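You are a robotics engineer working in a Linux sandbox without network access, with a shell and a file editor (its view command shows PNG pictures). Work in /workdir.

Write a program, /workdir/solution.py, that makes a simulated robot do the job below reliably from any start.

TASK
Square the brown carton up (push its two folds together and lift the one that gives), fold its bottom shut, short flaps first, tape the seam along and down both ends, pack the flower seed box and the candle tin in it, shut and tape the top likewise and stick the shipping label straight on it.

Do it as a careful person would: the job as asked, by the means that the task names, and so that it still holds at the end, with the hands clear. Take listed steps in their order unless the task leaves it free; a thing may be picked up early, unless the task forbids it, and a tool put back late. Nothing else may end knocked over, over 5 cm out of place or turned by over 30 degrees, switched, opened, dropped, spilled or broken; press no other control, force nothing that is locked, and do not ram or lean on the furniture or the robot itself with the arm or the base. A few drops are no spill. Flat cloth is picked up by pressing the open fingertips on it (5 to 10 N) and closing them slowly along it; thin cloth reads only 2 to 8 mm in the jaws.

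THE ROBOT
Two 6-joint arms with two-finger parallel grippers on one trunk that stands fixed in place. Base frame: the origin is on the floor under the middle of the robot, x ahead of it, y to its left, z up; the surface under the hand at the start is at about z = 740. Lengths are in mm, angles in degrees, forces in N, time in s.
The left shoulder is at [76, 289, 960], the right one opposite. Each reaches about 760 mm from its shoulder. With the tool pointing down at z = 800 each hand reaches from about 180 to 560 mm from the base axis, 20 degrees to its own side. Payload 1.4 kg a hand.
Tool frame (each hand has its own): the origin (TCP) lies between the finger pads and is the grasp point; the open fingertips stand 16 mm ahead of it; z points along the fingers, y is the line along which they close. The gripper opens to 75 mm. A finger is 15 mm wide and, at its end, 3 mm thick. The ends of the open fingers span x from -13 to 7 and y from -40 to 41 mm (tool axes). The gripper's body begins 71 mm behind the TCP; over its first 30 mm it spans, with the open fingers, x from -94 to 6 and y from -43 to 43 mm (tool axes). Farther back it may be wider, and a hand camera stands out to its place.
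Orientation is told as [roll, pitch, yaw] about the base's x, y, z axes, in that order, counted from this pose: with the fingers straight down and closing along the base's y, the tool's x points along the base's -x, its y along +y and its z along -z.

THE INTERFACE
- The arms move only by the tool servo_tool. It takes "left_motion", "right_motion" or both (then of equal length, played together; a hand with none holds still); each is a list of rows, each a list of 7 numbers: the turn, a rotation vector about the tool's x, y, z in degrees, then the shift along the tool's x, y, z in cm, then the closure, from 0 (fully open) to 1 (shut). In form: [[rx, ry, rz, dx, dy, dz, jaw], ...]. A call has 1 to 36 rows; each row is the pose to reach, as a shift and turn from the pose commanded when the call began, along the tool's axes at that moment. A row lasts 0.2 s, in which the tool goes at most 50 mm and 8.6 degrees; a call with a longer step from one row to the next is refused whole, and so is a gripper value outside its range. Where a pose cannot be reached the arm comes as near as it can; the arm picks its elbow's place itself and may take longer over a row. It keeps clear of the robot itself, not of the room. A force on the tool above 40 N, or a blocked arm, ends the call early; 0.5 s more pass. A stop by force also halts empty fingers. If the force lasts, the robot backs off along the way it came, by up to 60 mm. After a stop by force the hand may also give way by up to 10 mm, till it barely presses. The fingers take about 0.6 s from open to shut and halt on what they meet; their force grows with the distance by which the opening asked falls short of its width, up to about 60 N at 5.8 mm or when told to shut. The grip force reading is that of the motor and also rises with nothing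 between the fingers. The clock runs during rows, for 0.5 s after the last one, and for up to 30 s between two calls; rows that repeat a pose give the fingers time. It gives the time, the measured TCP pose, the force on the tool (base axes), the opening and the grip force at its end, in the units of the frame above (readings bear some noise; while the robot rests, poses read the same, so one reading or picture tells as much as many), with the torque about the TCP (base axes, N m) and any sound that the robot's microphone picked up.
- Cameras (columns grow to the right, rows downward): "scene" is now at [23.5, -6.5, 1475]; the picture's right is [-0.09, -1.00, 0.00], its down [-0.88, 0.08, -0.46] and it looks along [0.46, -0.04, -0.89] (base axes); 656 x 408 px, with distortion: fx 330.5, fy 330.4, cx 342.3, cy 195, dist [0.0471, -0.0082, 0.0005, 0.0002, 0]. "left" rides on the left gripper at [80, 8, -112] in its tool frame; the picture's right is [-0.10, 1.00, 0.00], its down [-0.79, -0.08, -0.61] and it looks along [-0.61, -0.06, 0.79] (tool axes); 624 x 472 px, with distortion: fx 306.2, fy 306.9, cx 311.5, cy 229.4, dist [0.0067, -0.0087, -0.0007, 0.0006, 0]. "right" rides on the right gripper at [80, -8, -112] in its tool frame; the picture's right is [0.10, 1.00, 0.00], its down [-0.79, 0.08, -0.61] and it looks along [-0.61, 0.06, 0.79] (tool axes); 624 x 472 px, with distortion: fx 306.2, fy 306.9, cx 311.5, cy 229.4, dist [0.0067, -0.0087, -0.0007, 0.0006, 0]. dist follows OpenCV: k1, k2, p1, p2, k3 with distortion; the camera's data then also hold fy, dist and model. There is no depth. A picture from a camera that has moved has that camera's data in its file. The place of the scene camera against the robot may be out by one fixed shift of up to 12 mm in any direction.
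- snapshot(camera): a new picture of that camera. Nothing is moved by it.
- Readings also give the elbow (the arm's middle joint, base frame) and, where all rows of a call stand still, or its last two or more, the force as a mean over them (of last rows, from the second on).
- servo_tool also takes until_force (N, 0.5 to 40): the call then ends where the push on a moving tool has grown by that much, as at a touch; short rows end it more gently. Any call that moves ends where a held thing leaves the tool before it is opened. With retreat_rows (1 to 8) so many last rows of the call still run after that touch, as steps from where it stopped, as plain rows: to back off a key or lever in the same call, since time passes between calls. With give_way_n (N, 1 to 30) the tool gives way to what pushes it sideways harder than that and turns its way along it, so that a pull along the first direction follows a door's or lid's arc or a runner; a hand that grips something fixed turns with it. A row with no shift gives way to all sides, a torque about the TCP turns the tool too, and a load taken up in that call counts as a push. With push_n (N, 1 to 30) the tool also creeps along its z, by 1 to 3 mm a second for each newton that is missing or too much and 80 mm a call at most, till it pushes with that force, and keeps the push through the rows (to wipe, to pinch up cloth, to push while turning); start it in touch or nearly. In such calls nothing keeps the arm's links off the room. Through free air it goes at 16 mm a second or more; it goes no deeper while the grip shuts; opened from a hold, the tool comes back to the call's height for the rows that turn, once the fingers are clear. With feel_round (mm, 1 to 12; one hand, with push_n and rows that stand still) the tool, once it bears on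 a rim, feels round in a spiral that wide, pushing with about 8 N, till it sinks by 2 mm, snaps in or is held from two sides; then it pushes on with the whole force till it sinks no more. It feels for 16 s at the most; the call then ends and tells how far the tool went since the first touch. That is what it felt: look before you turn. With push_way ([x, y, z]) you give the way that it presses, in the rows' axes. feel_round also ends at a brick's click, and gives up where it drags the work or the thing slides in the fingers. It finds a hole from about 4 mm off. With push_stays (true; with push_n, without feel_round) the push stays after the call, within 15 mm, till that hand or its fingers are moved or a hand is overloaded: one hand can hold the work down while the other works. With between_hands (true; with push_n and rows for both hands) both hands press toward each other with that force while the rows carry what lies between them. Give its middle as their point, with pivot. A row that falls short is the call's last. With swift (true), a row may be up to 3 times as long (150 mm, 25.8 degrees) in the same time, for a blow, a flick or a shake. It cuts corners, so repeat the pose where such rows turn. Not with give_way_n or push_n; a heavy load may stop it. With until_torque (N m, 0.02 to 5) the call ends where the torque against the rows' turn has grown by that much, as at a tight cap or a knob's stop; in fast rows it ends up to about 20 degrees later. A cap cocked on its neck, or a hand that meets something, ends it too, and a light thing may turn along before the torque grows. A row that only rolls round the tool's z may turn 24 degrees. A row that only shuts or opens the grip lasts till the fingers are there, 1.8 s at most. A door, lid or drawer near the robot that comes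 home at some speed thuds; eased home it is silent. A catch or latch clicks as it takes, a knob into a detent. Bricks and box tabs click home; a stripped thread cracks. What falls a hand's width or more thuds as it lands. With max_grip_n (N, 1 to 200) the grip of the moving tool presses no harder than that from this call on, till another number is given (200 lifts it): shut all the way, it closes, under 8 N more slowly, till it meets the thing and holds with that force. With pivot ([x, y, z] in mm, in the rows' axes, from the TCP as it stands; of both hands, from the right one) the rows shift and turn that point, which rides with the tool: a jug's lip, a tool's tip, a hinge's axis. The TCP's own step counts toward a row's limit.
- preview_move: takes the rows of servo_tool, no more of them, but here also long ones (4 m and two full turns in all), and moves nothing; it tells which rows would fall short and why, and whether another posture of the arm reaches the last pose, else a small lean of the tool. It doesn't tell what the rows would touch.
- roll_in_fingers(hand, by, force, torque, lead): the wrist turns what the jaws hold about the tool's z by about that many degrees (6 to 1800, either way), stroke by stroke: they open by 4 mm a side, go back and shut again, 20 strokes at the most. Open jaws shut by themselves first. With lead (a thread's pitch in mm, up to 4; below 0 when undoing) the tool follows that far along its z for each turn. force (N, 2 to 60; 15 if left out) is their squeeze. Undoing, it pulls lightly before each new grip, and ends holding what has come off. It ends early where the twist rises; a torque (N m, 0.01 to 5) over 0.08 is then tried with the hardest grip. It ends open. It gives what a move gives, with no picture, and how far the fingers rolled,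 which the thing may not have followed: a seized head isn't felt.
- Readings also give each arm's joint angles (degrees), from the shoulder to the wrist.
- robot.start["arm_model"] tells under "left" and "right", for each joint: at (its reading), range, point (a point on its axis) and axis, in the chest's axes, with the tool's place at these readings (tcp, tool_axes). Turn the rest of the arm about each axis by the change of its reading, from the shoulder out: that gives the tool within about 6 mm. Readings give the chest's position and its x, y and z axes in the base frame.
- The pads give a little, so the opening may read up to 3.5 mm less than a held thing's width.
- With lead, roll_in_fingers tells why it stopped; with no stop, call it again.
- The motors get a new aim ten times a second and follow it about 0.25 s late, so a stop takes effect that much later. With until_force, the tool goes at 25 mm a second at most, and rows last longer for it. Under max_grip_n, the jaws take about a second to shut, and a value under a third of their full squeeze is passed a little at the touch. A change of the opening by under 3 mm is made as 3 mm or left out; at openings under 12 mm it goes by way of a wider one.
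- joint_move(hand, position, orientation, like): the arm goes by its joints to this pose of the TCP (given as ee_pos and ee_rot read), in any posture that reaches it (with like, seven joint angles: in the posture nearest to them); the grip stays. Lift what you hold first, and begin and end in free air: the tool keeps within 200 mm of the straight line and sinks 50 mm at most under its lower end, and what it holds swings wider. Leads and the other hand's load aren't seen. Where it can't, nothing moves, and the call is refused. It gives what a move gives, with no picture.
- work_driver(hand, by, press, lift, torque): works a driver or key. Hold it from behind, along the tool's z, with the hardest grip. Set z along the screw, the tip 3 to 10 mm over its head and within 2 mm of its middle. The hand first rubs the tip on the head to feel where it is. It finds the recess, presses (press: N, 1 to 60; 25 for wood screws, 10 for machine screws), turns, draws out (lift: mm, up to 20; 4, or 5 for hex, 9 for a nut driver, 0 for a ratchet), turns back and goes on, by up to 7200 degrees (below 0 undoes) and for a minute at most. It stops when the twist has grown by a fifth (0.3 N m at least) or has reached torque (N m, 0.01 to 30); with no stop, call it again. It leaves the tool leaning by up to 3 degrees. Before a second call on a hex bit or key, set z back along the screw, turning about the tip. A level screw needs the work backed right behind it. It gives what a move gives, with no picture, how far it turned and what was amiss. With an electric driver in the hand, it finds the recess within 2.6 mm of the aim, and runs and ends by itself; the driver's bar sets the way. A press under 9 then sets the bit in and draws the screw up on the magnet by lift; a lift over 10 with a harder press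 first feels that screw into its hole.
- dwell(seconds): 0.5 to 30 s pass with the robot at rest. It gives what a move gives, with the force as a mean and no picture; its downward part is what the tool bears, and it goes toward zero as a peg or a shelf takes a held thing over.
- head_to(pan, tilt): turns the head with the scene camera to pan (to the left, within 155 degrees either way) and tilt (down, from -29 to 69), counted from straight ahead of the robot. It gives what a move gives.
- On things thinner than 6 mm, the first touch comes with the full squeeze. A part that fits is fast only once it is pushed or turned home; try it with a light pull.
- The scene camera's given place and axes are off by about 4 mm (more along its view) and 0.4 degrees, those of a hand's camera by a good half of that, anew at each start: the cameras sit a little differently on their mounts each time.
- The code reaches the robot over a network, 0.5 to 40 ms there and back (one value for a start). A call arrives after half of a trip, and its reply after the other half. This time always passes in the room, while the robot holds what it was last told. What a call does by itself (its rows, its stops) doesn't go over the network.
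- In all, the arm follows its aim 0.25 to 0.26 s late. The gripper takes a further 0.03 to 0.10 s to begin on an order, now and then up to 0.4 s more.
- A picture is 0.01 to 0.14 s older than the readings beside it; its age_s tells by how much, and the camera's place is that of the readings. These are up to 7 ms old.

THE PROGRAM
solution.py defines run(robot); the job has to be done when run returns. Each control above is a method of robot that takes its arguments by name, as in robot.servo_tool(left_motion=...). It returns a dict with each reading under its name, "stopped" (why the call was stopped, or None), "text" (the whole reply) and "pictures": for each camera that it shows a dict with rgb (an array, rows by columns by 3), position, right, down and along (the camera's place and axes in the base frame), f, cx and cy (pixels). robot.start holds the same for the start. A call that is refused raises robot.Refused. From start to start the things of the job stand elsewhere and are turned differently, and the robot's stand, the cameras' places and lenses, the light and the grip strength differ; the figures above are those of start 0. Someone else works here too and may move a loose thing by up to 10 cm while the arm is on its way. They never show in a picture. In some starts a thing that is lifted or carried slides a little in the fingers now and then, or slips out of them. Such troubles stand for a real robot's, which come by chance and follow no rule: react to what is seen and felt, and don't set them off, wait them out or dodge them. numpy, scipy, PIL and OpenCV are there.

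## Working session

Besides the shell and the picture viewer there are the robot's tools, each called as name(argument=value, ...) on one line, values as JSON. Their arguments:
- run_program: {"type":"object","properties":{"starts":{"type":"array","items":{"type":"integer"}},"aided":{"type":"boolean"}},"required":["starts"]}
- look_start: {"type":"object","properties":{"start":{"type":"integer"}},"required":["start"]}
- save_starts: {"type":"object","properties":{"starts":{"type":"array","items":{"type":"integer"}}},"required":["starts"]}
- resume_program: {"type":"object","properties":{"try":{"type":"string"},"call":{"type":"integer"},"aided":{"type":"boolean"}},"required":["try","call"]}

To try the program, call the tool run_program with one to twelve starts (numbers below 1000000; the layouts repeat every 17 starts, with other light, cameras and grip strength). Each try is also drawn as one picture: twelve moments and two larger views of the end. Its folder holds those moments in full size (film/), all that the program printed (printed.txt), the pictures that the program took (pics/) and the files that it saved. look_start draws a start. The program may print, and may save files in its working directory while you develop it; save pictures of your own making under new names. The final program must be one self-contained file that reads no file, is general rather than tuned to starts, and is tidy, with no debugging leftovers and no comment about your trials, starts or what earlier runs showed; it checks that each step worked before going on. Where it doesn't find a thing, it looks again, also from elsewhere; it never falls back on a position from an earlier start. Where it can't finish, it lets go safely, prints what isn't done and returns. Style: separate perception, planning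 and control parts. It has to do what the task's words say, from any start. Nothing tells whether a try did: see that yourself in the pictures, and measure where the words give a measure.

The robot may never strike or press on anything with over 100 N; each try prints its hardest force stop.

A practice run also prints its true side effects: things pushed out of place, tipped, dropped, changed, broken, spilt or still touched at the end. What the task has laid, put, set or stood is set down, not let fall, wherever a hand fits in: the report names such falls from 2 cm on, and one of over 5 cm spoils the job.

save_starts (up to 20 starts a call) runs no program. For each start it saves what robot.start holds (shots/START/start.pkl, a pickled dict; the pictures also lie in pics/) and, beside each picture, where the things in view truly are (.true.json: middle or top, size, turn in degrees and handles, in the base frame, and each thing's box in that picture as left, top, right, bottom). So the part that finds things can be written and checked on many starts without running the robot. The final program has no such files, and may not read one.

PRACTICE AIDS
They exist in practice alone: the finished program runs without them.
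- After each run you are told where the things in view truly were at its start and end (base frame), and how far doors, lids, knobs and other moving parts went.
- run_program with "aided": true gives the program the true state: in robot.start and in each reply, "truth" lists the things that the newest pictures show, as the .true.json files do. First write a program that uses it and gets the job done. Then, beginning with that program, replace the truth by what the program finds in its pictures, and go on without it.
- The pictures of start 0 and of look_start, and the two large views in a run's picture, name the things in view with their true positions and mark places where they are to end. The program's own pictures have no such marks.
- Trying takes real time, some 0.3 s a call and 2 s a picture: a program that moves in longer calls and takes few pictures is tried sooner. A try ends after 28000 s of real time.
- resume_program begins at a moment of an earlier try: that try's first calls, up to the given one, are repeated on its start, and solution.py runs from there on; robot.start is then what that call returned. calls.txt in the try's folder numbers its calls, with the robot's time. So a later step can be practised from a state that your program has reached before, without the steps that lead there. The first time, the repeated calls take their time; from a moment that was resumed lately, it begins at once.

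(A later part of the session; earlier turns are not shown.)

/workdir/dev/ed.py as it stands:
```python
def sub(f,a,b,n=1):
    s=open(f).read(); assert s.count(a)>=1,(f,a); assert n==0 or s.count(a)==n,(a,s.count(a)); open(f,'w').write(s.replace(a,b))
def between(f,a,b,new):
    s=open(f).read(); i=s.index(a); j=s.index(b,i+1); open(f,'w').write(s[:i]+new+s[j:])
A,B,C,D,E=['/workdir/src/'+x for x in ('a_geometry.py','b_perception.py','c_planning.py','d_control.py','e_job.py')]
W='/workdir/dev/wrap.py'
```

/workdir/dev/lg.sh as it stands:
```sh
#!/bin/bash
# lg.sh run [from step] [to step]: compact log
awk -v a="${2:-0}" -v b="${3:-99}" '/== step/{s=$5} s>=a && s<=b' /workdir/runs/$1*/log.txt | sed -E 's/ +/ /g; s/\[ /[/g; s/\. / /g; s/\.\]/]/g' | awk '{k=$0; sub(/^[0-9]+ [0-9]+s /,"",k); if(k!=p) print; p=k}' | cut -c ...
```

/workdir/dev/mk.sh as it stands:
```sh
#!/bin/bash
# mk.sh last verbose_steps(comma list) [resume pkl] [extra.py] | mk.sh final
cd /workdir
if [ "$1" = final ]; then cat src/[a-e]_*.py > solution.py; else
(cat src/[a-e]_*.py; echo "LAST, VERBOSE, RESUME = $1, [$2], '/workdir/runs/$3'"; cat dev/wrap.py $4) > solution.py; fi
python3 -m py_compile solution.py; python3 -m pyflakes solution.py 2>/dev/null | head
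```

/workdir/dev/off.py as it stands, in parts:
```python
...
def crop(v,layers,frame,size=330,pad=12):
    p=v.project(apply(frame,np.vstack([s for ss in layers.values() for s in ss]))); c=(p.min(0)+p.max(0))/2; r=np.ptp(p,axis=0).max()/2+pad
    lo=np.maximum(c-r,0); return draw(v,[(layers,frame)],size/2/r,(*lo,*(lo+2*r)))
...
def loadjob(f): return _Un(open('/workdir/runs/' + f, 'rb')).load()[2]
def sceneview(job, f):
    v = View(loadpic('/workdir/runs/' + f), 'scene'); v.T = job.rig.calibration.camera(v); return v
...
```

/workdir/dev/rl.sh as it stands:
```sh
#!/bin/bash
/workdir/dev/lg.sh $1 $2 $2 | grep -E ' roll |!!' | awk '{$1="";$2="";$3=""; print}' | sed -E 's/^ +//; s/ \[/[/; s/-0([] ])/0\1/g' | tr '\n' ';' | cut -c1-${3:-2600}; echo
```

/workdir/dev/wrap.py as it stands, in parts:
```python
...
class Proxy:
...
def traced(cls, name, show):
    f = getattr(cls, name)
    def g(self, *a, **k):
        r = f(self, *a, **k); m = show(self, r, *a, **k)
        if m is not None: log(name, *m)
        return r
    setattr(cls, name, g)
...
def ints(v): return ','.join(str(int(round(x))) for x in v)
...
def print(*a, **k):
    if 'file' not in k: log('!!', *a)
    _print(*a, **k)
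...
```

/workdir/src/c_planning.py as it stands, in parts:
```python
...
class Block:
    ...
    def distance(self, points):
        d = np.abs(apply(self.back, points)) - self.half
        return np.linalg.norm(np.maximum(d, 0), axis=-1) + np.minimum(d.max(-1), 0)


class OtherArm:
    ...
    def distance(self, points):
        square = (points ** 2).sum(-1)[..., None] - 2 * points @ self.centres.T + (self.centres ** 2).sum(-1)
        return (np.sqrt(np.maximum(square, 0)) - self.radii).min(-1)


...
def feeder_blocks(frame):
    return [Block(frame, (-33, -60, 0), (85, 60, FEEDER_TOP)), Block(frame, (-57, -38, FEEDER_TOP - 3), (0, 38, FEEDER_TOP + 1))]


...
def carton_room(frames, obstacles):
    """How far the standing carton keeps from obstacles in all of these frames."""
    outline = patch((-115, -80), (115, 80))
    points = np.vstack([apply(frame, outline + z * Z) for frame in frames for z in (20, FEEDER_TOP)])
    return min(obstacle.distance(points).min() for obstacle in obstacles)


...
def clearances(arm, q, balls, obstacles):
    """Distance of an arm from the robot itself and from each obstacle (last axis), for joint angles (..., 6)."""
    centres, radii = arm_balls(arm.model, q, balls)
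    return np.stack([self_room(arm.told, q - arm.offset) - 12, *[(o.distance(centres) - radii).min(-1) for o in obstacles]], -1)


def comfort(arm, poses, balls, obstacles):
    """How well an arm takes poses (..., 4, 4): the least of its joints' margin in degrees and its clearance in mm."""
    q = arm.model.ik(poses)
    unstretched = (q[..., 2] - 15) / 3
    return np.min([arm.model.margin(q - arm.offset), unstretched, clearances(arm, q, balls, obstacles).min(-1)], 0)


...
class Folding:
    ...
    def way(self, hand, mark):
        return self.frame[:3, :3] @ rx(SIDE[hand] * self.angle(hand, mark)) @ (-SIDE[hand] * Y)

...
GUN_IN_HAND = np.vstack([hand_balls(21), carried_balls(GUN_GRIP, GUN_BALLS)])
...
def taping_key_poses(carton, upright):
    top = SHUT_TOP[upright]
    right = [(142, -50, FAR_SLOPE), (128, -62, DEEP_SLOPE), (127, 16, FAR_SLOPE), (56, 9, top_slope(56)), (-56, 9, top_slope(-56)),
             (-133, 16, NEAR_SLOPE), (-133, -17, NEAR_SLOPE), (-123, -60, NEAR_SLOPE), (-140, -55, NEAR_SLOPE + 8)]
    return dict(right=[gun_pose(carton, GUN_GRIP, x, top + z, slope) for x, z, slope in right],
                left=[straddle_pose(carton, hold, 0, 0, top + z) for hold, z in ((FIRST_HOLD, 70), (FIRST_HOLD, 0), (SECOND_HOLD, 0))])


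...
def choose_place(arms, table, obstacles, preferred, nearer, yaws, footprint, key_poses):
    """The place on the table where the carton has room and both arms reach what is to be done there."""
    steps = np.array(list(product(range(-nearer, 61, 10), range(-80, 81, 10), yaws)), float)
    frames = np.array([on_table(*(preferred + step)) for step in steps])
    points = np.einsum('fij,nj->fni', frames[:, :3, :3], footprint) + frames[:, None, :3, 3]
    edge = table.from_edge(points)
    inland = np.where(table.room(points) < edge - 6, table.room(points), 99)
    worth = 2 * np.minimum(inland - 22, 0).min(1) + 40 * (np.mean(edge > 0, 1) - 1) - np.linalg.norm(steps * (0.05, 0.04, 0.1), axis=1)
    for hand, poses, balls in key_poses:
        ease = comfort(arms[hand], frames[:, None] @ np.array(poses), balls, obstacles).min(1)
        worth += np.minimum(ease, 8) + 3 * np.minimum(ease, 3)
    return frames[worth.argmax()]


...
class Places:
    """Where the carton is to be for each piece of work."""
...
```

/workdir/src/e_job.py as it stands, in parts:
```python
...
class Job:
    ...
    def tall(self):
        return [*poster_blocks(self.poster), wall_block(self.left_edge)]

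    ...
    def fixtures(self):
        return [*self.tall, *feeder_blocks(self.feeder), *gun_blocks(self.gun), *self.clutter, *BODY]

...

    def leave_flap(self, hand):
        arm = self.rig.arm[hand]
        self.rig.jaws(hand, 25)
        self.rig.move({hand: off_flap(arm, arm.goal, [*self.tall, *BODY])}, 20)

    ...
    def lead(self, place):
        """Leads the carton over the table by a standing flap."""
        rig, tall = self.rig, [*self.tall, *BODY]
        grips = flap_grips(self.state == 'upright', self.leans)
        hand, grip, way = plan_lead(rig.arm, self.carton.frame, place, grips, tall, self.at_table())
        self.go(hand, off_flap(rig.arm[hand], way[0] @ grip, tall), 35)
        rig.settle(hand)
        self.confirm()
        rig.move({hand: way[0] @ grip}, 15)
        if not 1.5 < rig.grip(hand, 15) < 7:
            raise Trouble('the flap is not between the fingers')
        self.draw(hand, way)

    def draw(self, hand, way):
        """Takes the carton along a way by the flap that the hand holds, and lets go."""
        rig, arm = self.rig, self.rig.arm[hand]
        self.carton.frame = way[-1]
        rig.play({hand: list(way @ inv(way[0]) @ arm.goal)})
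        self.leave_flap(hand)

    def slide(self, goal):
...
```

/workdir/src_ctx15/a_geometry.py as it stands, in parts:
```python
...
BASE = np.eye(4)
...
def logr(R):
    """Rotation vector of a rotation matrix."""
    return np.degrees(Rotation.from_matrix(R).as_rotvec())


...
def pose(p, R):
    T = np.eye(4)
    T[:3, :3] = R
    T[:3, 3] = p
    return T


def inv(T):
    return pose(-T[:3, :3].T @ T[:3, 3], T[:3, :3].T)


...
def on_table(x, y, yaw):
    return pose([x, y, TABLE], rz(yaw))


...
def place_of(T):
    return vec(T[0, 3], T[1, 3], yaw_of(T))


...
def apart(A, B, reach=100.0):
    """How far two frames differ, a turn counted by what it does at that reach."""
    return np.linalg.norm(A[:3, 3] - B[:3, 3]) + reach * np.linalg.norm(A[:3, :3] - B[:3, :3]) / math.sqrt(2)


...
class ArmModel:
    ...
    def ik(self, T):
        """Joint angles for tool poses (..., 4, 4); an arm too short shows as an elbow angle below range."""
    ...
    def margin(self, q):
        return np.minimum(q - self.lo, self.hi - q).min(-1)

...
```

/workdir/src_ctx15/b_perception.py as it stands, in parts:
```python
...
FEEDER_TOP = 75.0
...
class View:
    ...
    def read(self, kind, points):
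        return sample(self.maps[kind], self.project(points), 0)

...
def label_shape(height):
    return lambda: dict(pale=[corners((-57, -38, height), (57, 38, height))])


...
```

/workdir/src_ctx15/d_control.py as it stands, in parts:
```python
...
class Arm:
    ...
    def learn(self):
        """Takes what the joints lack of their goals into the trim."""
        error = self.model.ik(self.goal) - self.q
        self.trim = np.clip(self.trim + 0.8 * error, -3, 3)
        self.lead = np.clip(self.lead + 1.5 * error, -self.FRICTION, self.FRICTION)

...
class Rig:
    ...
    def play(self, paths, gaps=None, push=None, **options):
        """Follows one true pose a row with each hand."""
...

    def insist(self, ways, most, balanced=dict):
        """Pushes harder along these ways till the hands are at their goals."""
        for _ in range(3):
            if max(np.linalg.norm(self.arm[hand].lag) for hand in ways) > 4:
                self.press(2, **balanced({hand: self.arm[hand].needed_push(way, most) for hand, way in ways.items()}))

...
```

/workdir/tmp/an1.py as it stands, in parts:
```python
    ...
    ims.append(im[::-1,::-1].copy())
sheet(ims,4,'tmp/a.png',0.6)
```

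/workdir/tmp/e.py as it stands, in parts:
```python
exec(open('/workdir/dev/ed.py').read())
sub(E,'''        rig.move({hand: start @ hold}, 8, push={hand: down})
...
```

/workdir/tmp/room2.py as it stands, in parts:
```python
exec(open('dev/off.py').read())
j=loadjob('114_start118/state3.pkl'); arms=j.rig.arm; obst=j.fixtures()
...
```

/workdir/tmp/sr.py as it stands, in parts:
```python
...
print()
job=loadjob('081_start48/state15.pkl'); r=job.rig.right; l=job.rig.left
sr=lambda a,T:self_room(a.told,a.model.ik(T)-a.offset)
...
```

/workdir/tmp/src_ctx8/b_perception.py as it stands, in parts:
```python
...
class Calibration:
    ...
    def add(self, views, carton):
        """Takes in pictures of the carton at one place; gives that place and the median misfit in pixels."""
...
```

```bash
cd /workdir; sed -n 1,59p src/d_control.py; python3 - <<'EOF'
s=open('/workdir/src/e_job.py').read()
def show(n):
    i=s.index('    def '+n+'('); j=s.index('\n    def ',i+5); print(s[i:j])
for n in ('leave_flap',): show(n)
s=open('/workdir/src/c_planning.py').read()
for n in ('flap_grips','plan_lead'):
    i=s.index('def '+n+'('); j=s.index('\n\n\n',i+5); print(s[i:j])
EOF
```

```text
# ========================================================================================= control

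class OutOfReach(Trouble):
    """A move was not made because an arm would have fallen short."""


class Arm:
    """State of one arm: what was commanded, what is read, and the calibration between them."""
    FRICTION = vec(0.2, 0.6, 0.6, 0.35, 0.35, 0.4)
    STIFFNESS = np.radians(vec(80, 80, 80, 10, 10, 10))

    def __init__(self, name, start):
        self.name = name
        self.model = self.told = ArmModel(start['arm_model'][name], np.array(start['chest position']))
        self.offset, self.trim = np.zeros(6), np.zeros(6)
        self.carry()
        self.update(start)
        self.forget()
        self.gap, self.gripping = self.width, False

    def update(self, reply):
        self.reading = pose(reply[f'{self.name}_ee_pos'], from_rpy(reply[f'{self.name}_ee_rot']))
        self.width = float(reply[f'{self.name}_grip_width'])

    def calibrate(self, calibration):
        self.model, self.offset, _ = calibration.arm(self.name, calibration.x)
        self.goal = self.pose

    def carry(self, balls=NOTHING, load=(0, 0, 0, 0), point=(0, 0, 14)):
        """Tells the shape and the weight (place, N) of what the tool holds, and the point with which it pushes."""
        self.carried, self.load, self.point = balls, vec(*load), vec(*point)

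    def forget(self):
        self.command, self.goal, self.lead, self.push = self.reading, self.pose, np.zeros(6), np.zeros(3)

    def learn(self):
        """Takes what the joints lack of their goals into the trim."""
        error = self.model.ik(self.goal) - self.q
        self.trim = np.clip(self.trim + 0.8 * error, -3, 3)
        self.lead = np.clip(self.lead + 1.5 * error, -self.FRICTION, self.FRICTION)

    def needed_push(self, way, most):
        """The push, mainly along a way, that would bring the tool's point to its goal against a steady resistance."""
        J = self.model.jacobian(self.q, self.point)
        compliance = J.T @ (J / self.STIFFNESS[:, None]) / (1000 * math.radians(1))
        force = self.push + 0.8 * np.linalg.solve(compliance, self.lag)
        aside = force - force @ way * way
        along = self.push @ way + 0.8 * self.lag @ way / (way @ compliance @ way)
        return np.clip(along, 0, most) * way + aside * 3.5 / max(np.linalg.norm(aside), 3.5)

    @property
    def lag(self):
        return apply(self.goal, self.point) - apply(self.pose, self.point)

    @property
    def q(self):
        return self.told.ik(self.reading) + self.offset

    @property
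    def leave_flap(self, hand):
        arm = self.rig.arm[hand]
        self.rig.jaws(hand, 25)
        self.rig.move({hand: off_flap(arm, arm.goal, [*self.tall, *BODY])}, 20)

def flap_grips(upright, leans):
    """Grips from above on the standing long flaps, in the carton's frame."""
    hinge = (CLOSED_END if upright else LONG_TIP) + LONG_HINGE
    return [pose((0, side * SHORT / 2, hinge), rx(side * lean)) @ pose((0, 0, 56), dipped(heading, pitch))
            for (side, lean), heading, pitch in product(zip((1, -1), leans), (0, 180), (60, 70, 80, 90)) if lean <= STANDING]
def plan_lead(arms, start, place, grips, tall, obstacles):
    """The hand, its grip on a flap and the way by which the carton is best led to a place."""
    turn, plans = wrap(yaw_of(place) - yaw_of(start), 180), []
    for angle in [a for a in (turn, turn - math.copysign(180, turn)) if abs(a) < 120]:
        way = carton_way(start, pose(place[:3, 3], start[:3, :3] @ rz(angle)), obstacles)
        cramped = min(carton_room(way, obstacles) - 12, 0)
        poses = way @ np.array(grips)[:, None]
        for hand, arm in arms.items():
            ends = flap_ease(arm, poses[:, [0, -1], None] @ OFF_FLAP, tall).max(2)
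            ease = np.c_[flap_ease(arm, poses, tall), ends].min(1)
            plans.append((ease.max() + cramped, hand, grips[ease.argmax()], way))
    return max(plans, key=lambda plan: plan[0])[1:]
```

```bash
cd /workdir; python3 - <<'EOF'
exec(open('dev/ed.py').read())
sub(D,'''    def insist(self,''','''    def drag_home(self, hand):
        """Overshoots by what a dragged thing keeps the hand from its goal, and relaxes again."""
        arm, trim = self.arm[hand], self.arm[hand].trim
        for _ in range(2):
            arm.learn()
            self.play({hand: [arm.goal] * 3})
        arm.trim = trim
        self.play({hand: [arm.goal]})

    def insist(self,''')
sub(E,'''        rig.play({hand: list(way @ inv(way[0]) @ arm.goal)})
''','''        rig.play({hand: list(way @ inv(way[0]) @ arm.goal)})
        rig.drag_home(hand)
''')
EOF
cat > tmp/x.py <<'EOF'
traced(Rig, 'play', lambda g, r, paths, *a, **k: [f"{h} {ints(g.arm[h].lag)} rot {logr(g.arm[h].goal[:3,:3] @ g.arm[h].pose[:3,:3].T)} dq {g.arm[h].model.ik(g.arm[h].goal)-g.arm[h].q}" for h in paths] if any(g.arm[h].gripping for h in paths) else None)
EOF
dev/mk.sh 16 "" 114_start118/state14.pkl tmp/x.py
```

```text
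(no output)
```

resume_program(try="114_start118", call=861)

```text
start 118: the program ran to its end; ended at 1152 s after 325 calls; force stops 0; side effects: none; picture: runs/116_start118/film.png
truly, at the start (base frame, mm): brown carton middle [395.0, -209.0, 742.0], turned -89.0 degrees; flower seed box middle [259.0, -55.0, 760.0], turned -117.0 degrees; brown carton inside top [351.0, -210.0, 818.0], turned -89.0 degrees; candle tin middle [320.0, 46.0, 761.0], turned 178.0 degrees; shipping label middle [542.0, 20.0, 815.0], turned -58.0 degrees; brown carton back bottom flap middle [309.0, -360.0, 751.0], turned to 0.0 degrees (shut 90.0, open 0.0); brown carton back wall middle [397.0, -359.0, 751.0], turned to 178.0 degrees (shut 90.0, open 0.0); brown carton front bottom flap middle [306.0, -211.0, 742.0], turned to 0.0 degrees (shut 90.0, open 0.0); brown carton back top flap middle [486.0, -358.0, 751.0], turned to 0.0 degrees (shut 90.0, open 0.0); brown carton left bottom flap middle [310.0, -175.0, 748.0], turned to 0.0 degrees (shut 90.0, open 0.0); brown carton left wall middle [395.0, -174.0, 748.0], turned to 2.0 degrees (shut 90.0, open 0.0); spare tape roll middle [335.0, 255.0, 764.0], turned -90.0 degrees; brown carton front top flap middle [484.0, -208.0, 742.0], turned to 0.0 degrees (shut 90.0, open 0.0); brown carton left top flap middle [480.0, -173.0, 748.0], turned to 0.0 degrees (shut 90.0, open 0.0); leaflet middle [642.0, -290.0, 873.0], turned -96.0 degrees; label feeder middle [564.0, 34.0, 777.0], turned -58.0 degrees
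truly, at the end (base frame, mm): brown carton middle [442.0, -187.0, 792.0], turned -169.0 degrees; flower seed box middle [429.0, -162.0, 766.0], turned -170.0 degrees; candle tin middle [405.0, -96.0, 766.0], turned -148.0 degrees; shipping label middle [550.0, 24.0, 822.0], turned -58.0 degrees; spare tape roll middle [335.0, 255.0, 764.0], turned -90.0 degrees; green tape gun middle [440.0, -633.0, 769.0], turned -5.0 degrees; spare printer roll middle [555.0, 225.0, 780.0], turned -90.0 degrees; brown carton back wall middle [407.0, -38.0, 792.0], turned to 92.5 degrees (shut 90.0, open 0.0); brown carton right wall middle [315.0, -133.0, 792.0], turned to 87.5 degrees (shut 90.0, open 0.0); brown carton right top flap middle [352.0, -125.0, 839.0], turned to 90.0 degrees (shut 90.0, open 0.0)
truly, parts that move: brown carton back bottom flap turns from 90 (shut) to 0 (open) degrees: 0 at the start, -13.5 to 90.3 on the way, 90 at the end; brown carton back wall turns from 90 (shut) to 0 (open) degrees: 178 at the start, 45 to 178 on the way, 92.5 at the end; brown carton front bottom flap turns from 90 (shut) to 0 (open) degrees: 0 at the start, -0.7 to 90.3 on the way, 90 at the end; brown carton back top flap turns from 90 (shut) to 0 (open) degrees: 0 at the start, -1 to 89.9 on the way, 89.9 at the end; brown carton left bottom flap turns from 90 (shut) to 0 (open) degrees: 0 at the start, 0 to 147.8 on the way, 89.7 at the end; brown carton left wall turns from 90 (shut) to 0 (open) degrees: 2 at the start, 2 to 135 on the way, 87.5 at the end; brown carton front top flap turns from 90 (shut) to 0 (open) degrees: 0 at the start, -2.4 to 90.3 on the way, 90.3 at the end; brown carton left top flap turns from 90 (shut) to 0 (open) degrees: 0 at the start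, 0 to 147.7 on the way, 90 at the end
[14:861] [15:1008] end [1186, 1152.2]
```

```bash
cd /workdir; grep "find carton\| play " runs/116_start118/log.txt | head -12 | cut -c1-150; dev/rl.sh 116_start118 15 420; python3 - <<'EOF'
exec(open('dev/off.py').read())
r='116_start118'; j=loadjob(r+'/state15.pkl')
fs=sorted(glob.glob(f'runs/{r}/pics/*scene.png'),key=lambda f:int(os.path.basename(f).split('_')[0]))
ims=[]
for f in fs:
    v=sceneview(j,f[5:]); im=crop(v,label_shape(FEEDER_TOP)(),j.feeder,300,22)[:296,:296].copy(); cv2.putText(im,os.path.basename(f),(3,14),0,.5,(255,255,0)); ims.append(im)
while len(ims)%4: ims.append(0*ims[0])
cv2.imwrite('tmp/a.png',np.vstack([np.hstack(ims[i:i+4]) for i in range(0,len(ims),4)])[...,::-1])
EOF
```

```text
862 874s find carton [372.  -76.6 -83.2] [91.  4.  3.  2.] q0.77
921 936s find carton [371.9 -75.3 -83.3] [92. 87.  3. -1.] q0.83
930 954s play right 23,-4,0 rot [-0.  -4.6 -3.5] dq [-0.9  0.6  0.3 -4.2  3.8  1.1]
932 955s play right -9,5,0 rot [-0.   1.   2.4] dq [ 0.8 -0.3  0.2  0.7 -1.2 -1.1]
934 956s play right -5,2,0 rot [0.5 1.1 0.9] dq [ 0.2 -0.2  0.   0.7 -1.2 -0.1]
936 957s play right -4,2,1 rot [0.3 0.8 0.8] dq [ 0.2 -0.3  0.1  0.6 -1.  -0.2]
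943 966s find carton [ 421.9 -113.9   10.2] [94. 85. -4.  2.] q0.84
1008 1019s find carton [ 421.8 -113.9   10.3] [94. 88. 43. 54.] q0.88
1008 1019s find carton [ 422.  -113.7   10. ] [94. 88. 43. 55.] q0.88
1034 1040s play right -2,1,0 rot [ 0.2  0.2 -0.1] dq [-0.1 -0.4  0.4  0.3  0.  -0. ]
1036 1041s play right -2,3,-2 rot [ 0.5  0.4 -0.1] dq [ 0.1 -0.4  0.6  0.4  0.1  0.2]
1038 1044s play right -1,1,-1 rot [0.2 0.2 0.3] dq [-0.1 -0.1 -0.1  0.5 -0.2 -0.3]
133 -60[131 0 -63];123 -64[130 -1 -62];125 -64[126 0 -63] r;125 -60[126 1 -63];125 -55[126 0 -59];125 -48[126 0 -50] sr;125 -40[126 -1 -43];125 -32[125 -1 -34] r;125 -22[125 -2 -30];125 -12[125 -1 -18] r;125 -5.721251635441263[125 0 -8];127 -10[129 0 -8];127 16[130 0 19];102 16[104 1 15];102 9[105 1 10];102 9[103 0 9] r;90 9[87 1 9] r;78 9[75 1 9];66 9[62 -1 8];58 9[54 0 8] r;46 9[41 0 8] r;34 9[29 0 8];22 9[17 0 7] 
```

View /workdir/tmp/a.png

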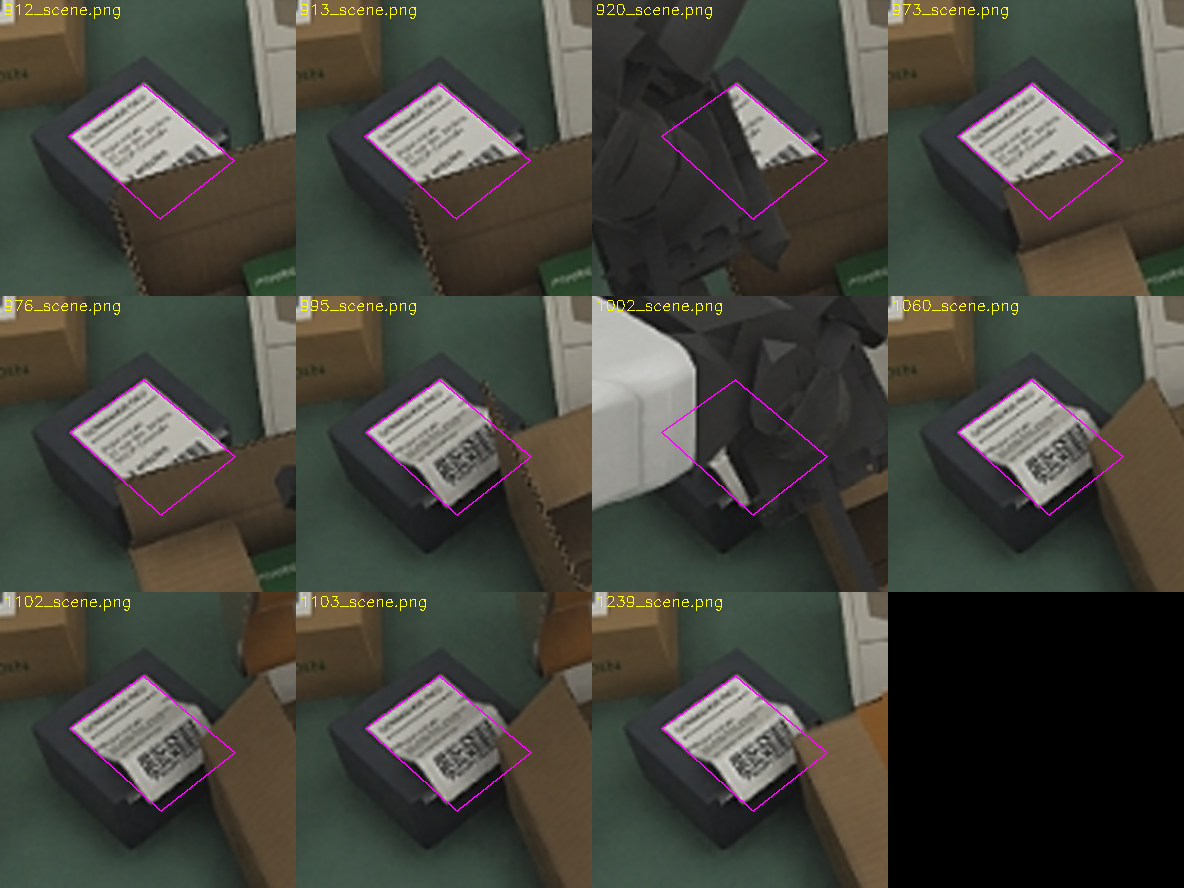

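```bash
cd /workdir; python3 - <<'EOF'
exec(open('dev/ed.py').read())
between(D,'    def drag_home(','    def insist(self,','')
sub(E,'        rig.drag_home(hand)\n','')
EOF
cat > tmp/room3.py <<'EOF'
exec(open('dev/off.py').read())
seen=set()
for d in sorted(glob.glob('runs/114_*')+glob.glob('runs/10[35]_*'))[::-1]:
    r=d.split('/')[1]; n=int(r.split('start')[1])%17
    if not os.path.exists(d+'/state16.pkl') or n in seen: continue
    seen.add(n); j=loadjob(r+'/state3.pkl')
    print(r,n,[int(carton_room([getattr(j.places,k)],[*feeder_blocks(j.feeder),*j.clutter,*j.tall])) for k in ('bottom_across','bottom_along','top_across','top_along')])
j=loadjob('114_start118/state3.pkl'); arm=j.rig.right; P=taping_key_poses(BASE,True); out=[]
print(place_of(j.feeder))
for p in product(range(380,431,5),range(-170,-99,5),range(0,21,2)):
    f=on_table(*p); room=carton_room([f],feeder_blocks(j.feeder))
    if room<3: continue
    q=arm.model.ik(f@np.array(P['right'])); c=clearances(arm,q,GUN_IN_HAND,[*feeder_blocks(j.feeder),j.tall[0]])
    out.append((round(min(c[:,0].min()+12,c[:,1:].min(),arm.model.margin(q-arm.offset).min()),1),p,round(room),c.min(0).round(),c[5:,0].round(),arm.model.margin(q-arm.offset).min().round()))
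for o in sorted(out,key=lambda o:-o[0])[:12]: print(*o)
EOF
python3 tmp/room3.py
```

```text
114_start133 14 [118, 64, 133, 69]
114_start127 8 [97, 70, 60, 64]
114_start124 5 [108, 44, 123, 37]
114_start122 3 [46, 6, 71, 30]
114_start120 1 [134, 92, 141, 91]
114_start119 0 [95, 105, 42, 70]
114_start118 16 [24, 15, 30, -1]
114_start115 13 [5, 27, 24, 22]
105_start114 12 [67, 58, 70, 36]
105_start113 11 [98, 110, 47, 87]
105_start111 9 [66, 62, 61, 27]
105_start106 4 [70, 69, 42, 44]
105_start104 2 [86, 69, 83, 44]
105_start100 15 [124, 62, 87, 53]
103_start95 10 [64, 99, 23, 59]
103_start92 7 [97, 75, 102, 46]
103_start91 6 [72, 64, 26, 55]
[540.   21.2  32.2]
0.8 (415, -145, 10) 5 [-11.  44.  59.   1.] [  1. -11.  -7.  -1.] 4.0
-0.8 (415, -150, 10) 10 [-13.  49.  64.   1.] [ -2. -13. -12.  -2.] 1.0
-1.6 (415, -150, 8) 15 [-14.  54.  68.  -1.] [  0. -12. -14.  -3.] 6.0
-1.9 (420, -145, 12) 3 [-13.  40.  57.  -2.] [  0. -12. -13.   5.] 2.0
-2.3 (410, -140, 12) 3 [-14.  34.  48.   7.] [ -3. -14. -14.  -3.] 0.0
-2.3 (415, -155, 8) 19 [-14.  59.  73.  -1.] [ -2. -14. -12.  -4.] 3.0
-2.5 (390, -105, 16) 4 [-14.  -2.  -1.  32.] [ -2. -14. -14.  -5.] 4.0
-2.8 (415, -145, 8) 10 [-15.  49.  64.  -0.] [  2. -11. -15.  -1.] 10.0
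-2.9 (420, -140, 10) 4 [-5. 40. 57. -3.] [ 7. -5. -3.  5.] 10.0
-3.0 (410, -145, 10) 6 [-15.  44.  57.   5.] [ -3. -15. -11.  -5.] 2.0
-3.3 (395, -115, 16) 5 [-15.   3.  10.  26.] [ -5. -15. -14.  -5.] -0.0
-3.3 (420, -145, 10) 8 [-7. 45. 62. -3.] [ 5. -7. -3.  4.] 6.0
```

```bash
cd /workdir; python3 - <<'EOF'
exec(open('dev/ed.py').read())
sub(C,'''    for hand, poses, balls in key_poses:
        ease = comfort(arms[hand], frames[:, None]''','''    worth += 4 * np.min([obstacle.distance(points + FEEDER_TOP * Z).min(1) - 14 for obstacle in obstacles], 0).clip(max=0)
    for hand, poses, balls in key_poses:
        ease = comfort(arms[hand], frames[:, None]''')
EOF
cat > tmp/room4.py <<'EOF'
exec(open('dev/off.py').read())
seen=set()
for d in sorted(glob.glob('runs/114_*')+glob.glob('runs/10[35]_*'))[::-1]:
    r=d.split('/')[1]; n=int(r.split('start')[1])%17
    if not os.path.exists(d+'/state16.pkl') or n in seen and n not in (3,13,16): continue
    seen.add(n); j=loadjob(r+'/state3.pkl'); t=time.time(); new=Places(j.rig.arm,j.table,j.fixtures(),j.items)
    ch=[(k,place_of(getattr(j.places,k)).round(),place_of(getattr(new,k)).round(),int(carton_room([getattr(new,k)],feeder_blocks(j.feeder)))) for k in ('flat','bottom_across','bottom_along','top_across','top_along') if apart(getattr(new,k),getattr(j.places,k))>1]
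    if ch: print(r,n,f'{time.time()-t:.0f}s',*[' '.join(map(str,c)) for c in ch])
EOF
python3 tmp/room4.py
```

```text
114_start122 3 15s flat [ 405. -175. -100.] [ 395. -185.  -95.] 46 bottom_along [ 430. -160.    0.] [ 420. -170.    0.] 19
114_start118 16 16s top_along [ 420. -110.   12.] [ 420. -150.    8.] 17
114_start115 13 16s bottom_across [ 400. -145.  -90.] [ 390. -145.  -90.] 15
103_start98 13 15s bottom_across [ 400. -145.  -90.] [ 390. -145.  -90.] 16
103_start95 10 15s flat [405. -95. -80.] [ 415. -105.  -80.] 41
103_start88 3 15s flat [ 395. -165. -105.] [ 395. -175. -100.] 38
103_start84 16 15s top_along [ 420. -120.   12.] [ 420. -150.    8.] 16
```

```bash
cd /workdir; sed -n 150,562p src/e_job.py
```

```text
        self.feeder = self.gun = self.gun_home = self.table = self.places = self.view = None
        self.state, self.carton, self.clutter = 'flat', None, []
        self.flaps, self.short_leans = (0, 0, 0), (0, 0)
        self.holding, self.rest = {}, dict(PARK)
        self.label_hand, self.label_pressed = None, False
        self.squeeze = 15.0
        self.strips = self.nudges = 0

    def steps(self):
        box, tin = self.items
        return [('look over the table', self.survey), ('calibrate', self.calibrate), ('plan the places', self.plan_places),
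                (f'set the {box.name} aside', lambda: self.set_aside(box)), (f'set the {tin.name} aside', lambda: self.set_aside(tin)),
                ('bring the carton within reach', self.fetch), ('calibrate at the work place', self.calibrate),
                ('square the carton up', self.square), ('stand it bottom up', self.invert),
                ('fold the bottom shut', lambda: self.fold_end(False)), ('tape the bottom', lambda: self.tape_end(False)),
                ('turn the carton over', self.turn_over),
                (f'pack the {box.name}', lambda: self.pack(box)), (f'pack the {tin.name}', lambda: self.pack(tin)),
                ('fold the top shut', lambda: self.fold_end(True)), ('tape the top', lambda: self.tape_end(True)),
                ('stick the label on', self.label)]

    # What is in the way, and looking.

    @property
    def tall(self):
        return [*poster_blocks(self.poster), wall_block(self.left_edge)]

    def carton_blocks(self):
        if self.carton is None:
            return []
        if self.state == 'flat':
            return [Block(self.carton.frame, (-112, -127, 0), (262, 127, 12))]
        height = self.STATES[self.state][3]
        if self.state in ('lying', 'tumbled'):
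            half = 115 if self.state == 'lying' else 80
            return [Block(self.carton.frame, (-128, -half, 0), (128, half, height))]
        return [carton_block(self.carton.frame, height - 76 * (1 - sincos(min(self.flaps))[1]))]

    def in_transit(self):
        return [LOW_THINGS, *self.tall, *self.carton_blocks()]

    def fixtures(self):
        return [*self.tall, *feeder_blocks(self.feeder), *gun_blocks(self.gun), *self.clutter, *BODY]

    def at_table(self, but=None):
        loose = [item.block() for item in self.items if item is not but and not item.packed]
        return [*self.fixtures(), *loose]

    def go(self, hand, goal, gap=None, gentle=False):
        """Travels to a pose; the other arm makes way if it has to."""
        try:
            self.rig.travel(hand, goal, self.in_transit(), gap, gentle)
        except OutOfReach:
            self.park(OTHER[hand])
            self.rig.travel(hand, goal, self.in_transit(), gap, gentle)

    def park(self, *hands):
        for hand in sorted(hands or HANDS, key=lambda hand: -self.rig.arm[hand].goal[2, 3]):
            if apart(self.rig.arm[hand].goal, self.rest[hand]) > 40:
                self.view = None
                self.rig.travel(hand, self.rest[hand], self.in_transit(), gentle=self.rig.arm[hand].gripping)

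    def overview(self):
        self.park()
        if self.view is None:
            self.view = self.rig.look()
        return self.view

    def find(self, name, finder, least=0.45):
        """Looks for a thing: from the head as it stands, then with the head turned."""
        seen = finder(self.overview())
        if seen.quality < least:
            for head in (self.HEAD, (12, 56), (-35, 52), (-10, 66)):
                self.rig.robot.head_to(pan=head[0], tilt=head[1])
                seen = finder(self.rig.look())
                if seen.quality >= least:
                    break
            self.rig.robot.head_to(pan=self.HEAD[0], tilt=self.HEAD[1])
            self.view = None
        if seen.quality < least:
            raise Trouble(f'the {name} is not to be seen')
        return seen

    def fit_carton(self, view, state):
        if state == 'flat':
            return find_flat_carton(view)
        shape, extra, spread, _ = self.STATES[state]
        yaws, extra = (range(-120, 60, 12), (90, *self.flaps)) if extra is None else (range(-48, 49, 12), extra)
        return find_carton(view, shape, self.carton.frame, yaws, extra, spread)

    def observe(self, *states):
        """Finds the carton and tells in which of these states it is."""
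        fits = {}

        def finder(view):
            fits.update({state: self.fit_carton(view, state) for state in states})
            return fits[max(states, key=lambda state: fits[state].pixels * (1.01 if state == self.state else 1))]

        self.carton = self.find('carton', finder)
        self.state = next(state for state in states if fits[state] is self.carton)
        return self.state

    def confirm(self):
        """With the hands about to touch the carton, checks that it still is where it was seen."""
        seen, view = self.carton, self.rig.look()
        shape = flat_shape if self.state == 'flat' else lambda: self.STATES[self.state][0](*seen.extra)
        if Match(view, shape, seen.frame, 40).share_seen(shape(), seen.frame) < 0.4:
            return
        now = refine(view, shape, seen.frame)
        if now.quality < 0.3 or apart(now.frame, seen.frame) > 16:
            raise Trouble('the carton has been moved')

    def approach(self, hand, name, shape, frame, ready, gap):
        """Goes to a pose in a thing's frame and looks at the thing from there; gives the thing's frame."""
        for _ in range(3):
            self.go(hand, frame @ ready, gap)
            self.rig.settle(hand)
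            seen = refine(self.rig.look(hand), shape, frame, margin=60)
            if seen.quality < 0.4 or apart(seen.frame, frame, 0) > 35:
                break
            found = pose(seen.frame[:3, 3], frame[:3, :3]) if shape is tin_shape else seen.frame
            if apart(found, frame) < 18:
                return found
            frame = found
        raise Trouble(f'the {name} has been moved')

    def reach_for(self, hand, name, shape, frame, ready, grip, gap):
        """Lowers the open hand round a thing, with a last look before the fingers pass its top; gives the thing's frame."""
        rig, frame = self.rig, self.approach(hand, name, shape, frame, ready, gap)
        way = [frame @ blend(grip, ready, height / (ready[2, 3] - grip[2, 3])) for height in (34, 11, 0)]
        rig.move({hand: way[0]}, 15)
        rig.settle(hand, tries=1)
        seen = refine(rig.look(hand), shape, frame)
        if seen.quality < 0.35 or apart(seen.frame @ grip, frame @ grip, 0) > 12:
            raise Trouble(f'the {name} has been moved')
        for goal in way[1:]:
            rig.move({hand: goal}, 10)
            if rig.arm[hand].lag[2] < -9:
                raise Trouble(f'the {hand} hand has come down on something')
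        return frame

    # Getting ready.

    def survey(self):
        self.rig.robot.head_to(pan=self.HEAD[0], tilt=self.HEAD[1])
        self.observe('flat')
        self.find_surroundings()
        return True

    def find_surroundings(self):
        poster = find_poster(self.overview())
        self.poster = poster.frame if poster.quality > 0.35 else self.poster
        self.left_edge = max(self.left_edge, find_left_edge(self.overview()))
        rolls = (find_spare_roll(self.overview()), 55, 0.4), (find_printer_roll(self.overview()), 85, 0.6)
        self.clutter = [block for roll, height, least in rolls if roll.quality > least for block in roll_blocks(roll.frame, height)]

    def calibrate(self):
        rig = self.rig
        self.observe('flat')
        before, views = self.carton.frame, []
        for hand in HANDS:
            for goal in viewing_poses(rig.arm[hand], apply(before, (75, 0, 10)), [*self.in_transit(), *BODY], 5):
                try:
                    rig.travel(hand, goal, self.in_transit(), OPENING)
                except OutOfReach:
                    continue
                views.append(rig.look(hand))
            self.park()
        self.observe('flat')
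        if apart(self.carton.frame, before) > 4:
            raise Trouble('the carton has been moved')
        calibration, agreeing = rig.calibration.extended([self.overview(), *views], before)
        if min(agreeing.count(hand) for hand in HANDS) < 3:
            raise Trouble('the pictures of the carton do not agree')
        rig.calibration = calibration
        for arm in rig.arm.values():
            arm.calibrate(calibration)
        self.view.T = calibration.camera(self.view)
        return True

    def plan_places(self):
        self.observe('flat')
        self.feeder = self.find('shipping label', find_feeder, 0.6).frame
        self.gun = self.find('tape gun', find_gun).frame
        for item in self.items:
            item.frame = self.find(item.name, item.find).frame
        self.find_surroundings()
        loose = [apply(item.frame, item.shape()['thing'][0]) for item in self.items]
        self.table = TableMap(self.overview(), [apply(self.carton.frame, flat_shape()['card'][0]), *loose], feeder_blocks(self.feeder)[1])
        self.places = Places(self.rig.arm, self.table, self.fixtures(), self.items)
        return True

    # The two things to be packed.

    def best_grip(self, hand, item, leans, rolls):
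        """The best grip with the opening of the jaws for it, and its comfort."""
        grips = item.grips(leans, rolls)
        options = [[item.frame @ grip, item.frame @ above(grip)] for grip, _, _ in grips]
        obstacles = [TABLE_TOP, *self.at_table(item), *(self.carton_blocks() if self.state != 'flat' else [])]
        costs = [0.05 * lean + 0.3 * abs(roll) + 5 * item.failures_with(grip) for grip, lean, roll in grips]
        for gap in (OPENING, item.size[1] + 15):
            best, ease = best_of(self.rig.arm[hand], options, costs, gap, obstacles)
            if ease > 5:
                break
        return (grips[best][0], gap), ease

    def pick(self, hand, item, grip, gap):
        rig = self.rig
        item.tried.append(item.frame @ grip)
        item.frame = self.reach_for(hand, item.name, item.shape, item.frame, above(grip), grip, gap)
        if abs(rig.grip(hand, item.force) - item.size[1] + 1.5) > 6:
            raise Trouble(f'the {item.name} is not between the fingers')
        self.holding[hand], item.tried = (item, grip), []
        rig.arm[hand].carry(carried_balls(grip, item.balls()))
        rig.move({hand: shift(0, 0, 100) @ item.frame @ grip}, 15)

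    def release(self, hand, gap):
        self.rig.jaws(hand, gap, 5)
        self.rig.arm[hand].carry()
        del self.holding[hand]

    def free_spot(self, hand, item, grip):
        """A frame where this grip can set the thing down and the left hand take it again; for that hand, out of the way."""
        taken = [*self.carton_blocks(), *(other.block() for other in self.items if other is not item and not other.packed)]
        least, liked = (self.places.busy_to + 25, (360, 220)) if hand == 'left' else (-40, (380, 60))
        spots = [vec(x, y, TABLE) for x in range(240, 541, 20) for y in np.arange(least, 420, 20)]
        spots = [p for p in spots if min(block.distance(p) for block in taken) > 75]
        spots = sorted(spots, key=lambda p: 0.1 * math.dist(p[:2], liked) - min(self.table.room(p[None])[0], 60))[:40]
        frames = np.array([on_table(p[0], p[1], yaw) for p in spots for yaw in range(-180, 180, 20)])
        obstacles, balls = [TABLE_TOP, *self.fixtures(), *taken], hand_balls(OPENING)
        down = comfort(self.rig.arm[hand], frames @ grip, balls, obstacles)
        again = np.max([comfort(self.rig.left, frames @ g, balls, obstacles) for g, _, _ in item.grips([item.lean], [0])[::3 if len(item.headings) > 2 else 1]], 0)
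        room = np.minimum(self.table.room(frames[:, :3, 3]), 60)
        return frames[np.argmax(2 * np.minimum(down, 10) + 2 * np.minimum(again, 10) + 0.5 * room - 0.002 * np.arange(len(frames)))]

    def put_down(self, hand):
        rig = self.rig
        item, grip = self.holding[hand]
        spot = self.free_spot(hand, item, grip)
        self.go(hand, shift(0, 0, 90) @ spot @ grip, gentle=True)
        rig.move({hand: shift(0, 0, 15) @ spot @ grip}, 15)
        rig.settle(hand)
        rig.move({hand: shift(0, 0, -1) @ spot @ grip}, 5)
        self.release(hand, OPENING)
        item.frame = spot
        rig.move({hand: shift(0, 0, 80) @ spot @ grip}, 20)

    def move_item(self, item):
        choices = {hand: self.best_grip(hand, item, range(0, 51, 10), (0, -10, 10, -20, 20)) for hand in HANDS}
        hand = 'left' if choices['left'][1] > min(choices['right'][1], 4) - 1 else 'right'
        self.pick(hand, item, *choices[hand][0])
        self.put_down(hand)

    def set_aside(self, item):
        item.frame = self.find(item.name, item.find).frame
        if item.frame[1, 3] > self.places.busy_to and self.best_grip('left', item, [item.lean], [0])[1] > 5:
            return True
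        self.move_item(item)
        return False

    def pack(self, item):
        rig = self.rig
        self.observe('upright')
        if item.packed:
            seen = item.find(self.overview())
            inside = seen.frame is None or np.all(np.abs(apply(inv(self.carton.frame), seen.frame[:3, 3])[:2]) < (125, 100))
            item.packed = inside or seen.quality < 0.5
            return item.packed
        if not self.relocate(self.places.top_across):
            return False
        item.frame = self.find(item.name, item.find).frame
        grip, ease = self.best_grip('left', item, [item.lean], [0])
        if ease < 2:
            self.move_item(item)
            return False
        self.pick('left', item, *grip)
        way = [reach_in(facing(self.carton.frame, -90), *point) for point in item.way]
        self.go('left', way[0], gentle=True)
        rig.settle('left')
        self.confirm()
        for goal in way[1:]:
            rig.move(dict(left=goal), 10, 3)
            if rig.held_up('left', 18):
                raise Trouble(f'the {item.name} does not go in')
        self.release('left', item.size[1] + 7)
        item.packed = True
        rig.move(dict(left=way[-2::-1]), 12, 3)
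        return False

    # From a flat carton to a tube that stands bottom up.

    def ready_to_square(self):
        frame = self.carton.frame
        room = comfort(self.rig.right, lift_pose(frame, 275, 0), hand_balls(7), self.at_table())
        return apart(frame, self.places.flat, 200) < (32 if room > 1 else 12)

    def fetch(self):
        """Drags the flat carton to its place with the fingertips, keeping away from the back of the table."""
        rig = self.rig
        self.observe('flat')
        start, goal = self.carton.frame, self.places.flat
        if self.ready_to_square():
            return True
        touches = plan_drag(rig.arm, start, goal, self.at_table())

        def at(frame, z):
            return {hand: drag_pose(rig.arm[hand], frame, spot, z, pitch) for hand, (spot, pitch) in touches.items()}

        if len(touches) == 1:
            goal = pose(blend(start, goal, 0.45)[:3, 3], start[:3, :3])
            way = line(start, goal, 10)
        else:
            beyond = blend(start, goal, 1 + min(12 / apart(start, goal, 0), 1.2))
            near, far = sorted((start, beyond), key=lambda frame: frame[0, 3])
            bend = blend(on_table(near[0, 3], far[1, 3], yaw_of(goal)), near, 0.25)
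            way = line(start, bend, 10, 2.5) + line(bend, beyond, 10, 2.5)
        for hand, ready in at(start, 60).items():
            self.go(hand, ready, 0)
        rig.move(at(start, 22), 15)
        rig.settle(*touches)
        self.confirm()
        rig.move(at(start, 8), rows=4, push=dict.fromkeys(touches, -(8 - 2 * len(touches)) * Z))
        rig.play({hand: [at(frame, 8)[hand] for frame in way] for hand in touches})
        rig.press(2, **dict.fromkeys(touches, 0 * Z))
        self.carton.frame = goal
        rig.move(at(goal, 70), 20)
        return False

    def square(self):
        """Pushes the two folds together, lifts the one that gives and bends the tube past square, as it springs back."""
        rig = self.rig
        if self.observe('flat', 'lying') == 'lying':
            corner, flat = self.carton.extra[0], self.carton.frame @ spin(-90)
            if corner > 80:
                return True
        elif not self.fetch():
            return False
        else:
            corner, flat = 0.0, self.carton.frame
        styles = list(product((45, 38, 52), (0, 12, 24, -12), (0, -15, -30)))
        options = [[stop_pose(flat, u, z, style) for u, z in ((-132, 60), (-113, 1), (-150, 3))] for style in styles]
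        costs = [0.1 * abs(tilt - 45) + 0.05 * abs(heading) + 0.05 * abs(v) for tilt, heading, v in styles]
        style = styles[best_of(rig.left, options, costs, 0, self.at_table())[0]]
        along = flat[:3, 0]

        def stop(u, z):
            return stop_pose(flat, u, z, style)

        def begin(out):
            return arc_pose(flat, corner - 8, 150, out) if corner else lift_pose(flat, 267 + out / 4, 2 * out - 28)

        self.go('left', stop(-132, 60), 0)
        self.go('right', begin(45), 7)
        rig.move(dict(left=stop(-127, 12), right=begin(20)), 15)
        rig.settle(*HANDS)
        self.confirm()
        rig.move(dict(left=stop(-127, 0), right=begin(20 if corner else 13.5)), 3, push=dict(left=-2 * Z, right=-1 * Z))
        if not corner:
            rig.move(dict(left=stop(-113, 1), right=lift_pose(flat, 264, -1)), rows=6,
                     push=dict(left=6 * along - 4 * Z, right=-6 * along - 2 * Z))
            rig.move(dict(left=stop(-113, 1), right=lift_pose(flat, 264, 10)), rows=4,
                     push=dict(left=self.squeeze * (along - 0.35 * Z), right=-self.squeeze * along))
            self.squeeze = min(self.squeeze + 4, 27)
        for angle, force in ((12, 12), (25, 6), (45, 3), (70, 1), (90, 0)):
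            if angle > corner:
                rig.move(dict(left=stop(-113, 1), right=arc_pose(flat, angle, np.interp(angle, (45, 90), (150, 143)))), 10,
                         push=dict(left=force * along - 4 * Z, right=-force * along))
        rig.move(dict(right=arc_pose(flat, 95, 141, 6)), rows=3, push=dict(right=-4 * Z))
        rig.move(dict(left=stop(-113, 2)), push=dict(left=0 * Z))
        rig.move(dict(left=stop(-150, 3)), 8)
        rig.move(dict(left=[stop(-190, 90), stop(-260, 150)]), 25)
        for angle in (110, 125, 137):
            rig.move(dict(right=arc_pose(flat, angle, 143)), 8, push=dict(right=-4 * Z if angle < 120 else -3 * Z))
        rig.dwell(17)
        rig.move(dict(right=[arc_pose(flat, angle, 143) for angle in (130, 115, 100, 90)]), 10, push=dict(right=-1 * Z))
        rig.move(dict(right=[arc_pose(flat, 80, 170), lift_pose(flat, 200, 200)]), 10, push=dict(right=0 * Z))
        self.state, self.carton.frame = 'lying', flat @ spin(90)
        return False

    def tip_up(self, goal, far, height):
        """Pinches the upper flap and tips the carton onto its far end; the flap stays in the hand."""
        rig = self.rig
        tipping = Tipping(self.carton.frame, goal, far, height)
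        self.go('right', flap_ready(tipping.frame, height, 55), 45)
        rig.move(dict(right=flap_ready(tipping.frame, height, 7)))
        rig.settle('right')
        self.confirm()
        rig.move(dict(right=[flap_ready(tipping.frame, height, 7, 55), tipping.at(0)]), 15)
        if not 1.5 < rig.grip('right', 15) < 7:
            raise Trouble('the flap is not between the fingers')
        rig.play(dict(right=[tipping.at(share) for share in np.linspace(0, 1, 25)[1:]]))
        rig.move(dict(right=shift(0, 0, -20) @ tipping.at(1)), 4)

    def leave_flap(self, hand):
        arm = self.rig.arm[hand]
        self.rig.jaws(hand, 25)
        self.rig.move({hand: off_flap(arm, arm.goal, [*self.tall, *BODY])}, 20)

    def invert(self):
        if self.observe('lying', 'inverted') == 'inverted':
            return True
        self.tip_up(self.places.bottom_across @ spin(90), LONG_TIP, SHORT + CARD / 2)
        self.state, self.carton.frame = 'inverted', self.places.bottom_across
        self.leave_flap('right')
        return False

    # Shutting an end.

    @property
    def leans(self):
        """How far the two long flaps were last seen to lean in."""
        return [angle if angle > 7 else 0.0 for angle in self.carton.extra[2:]]

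    def relocate(self, place, within=22):
```

```bash
cd /workdir; dev/mk.sh 17 ""
```

```text
(no output)
```

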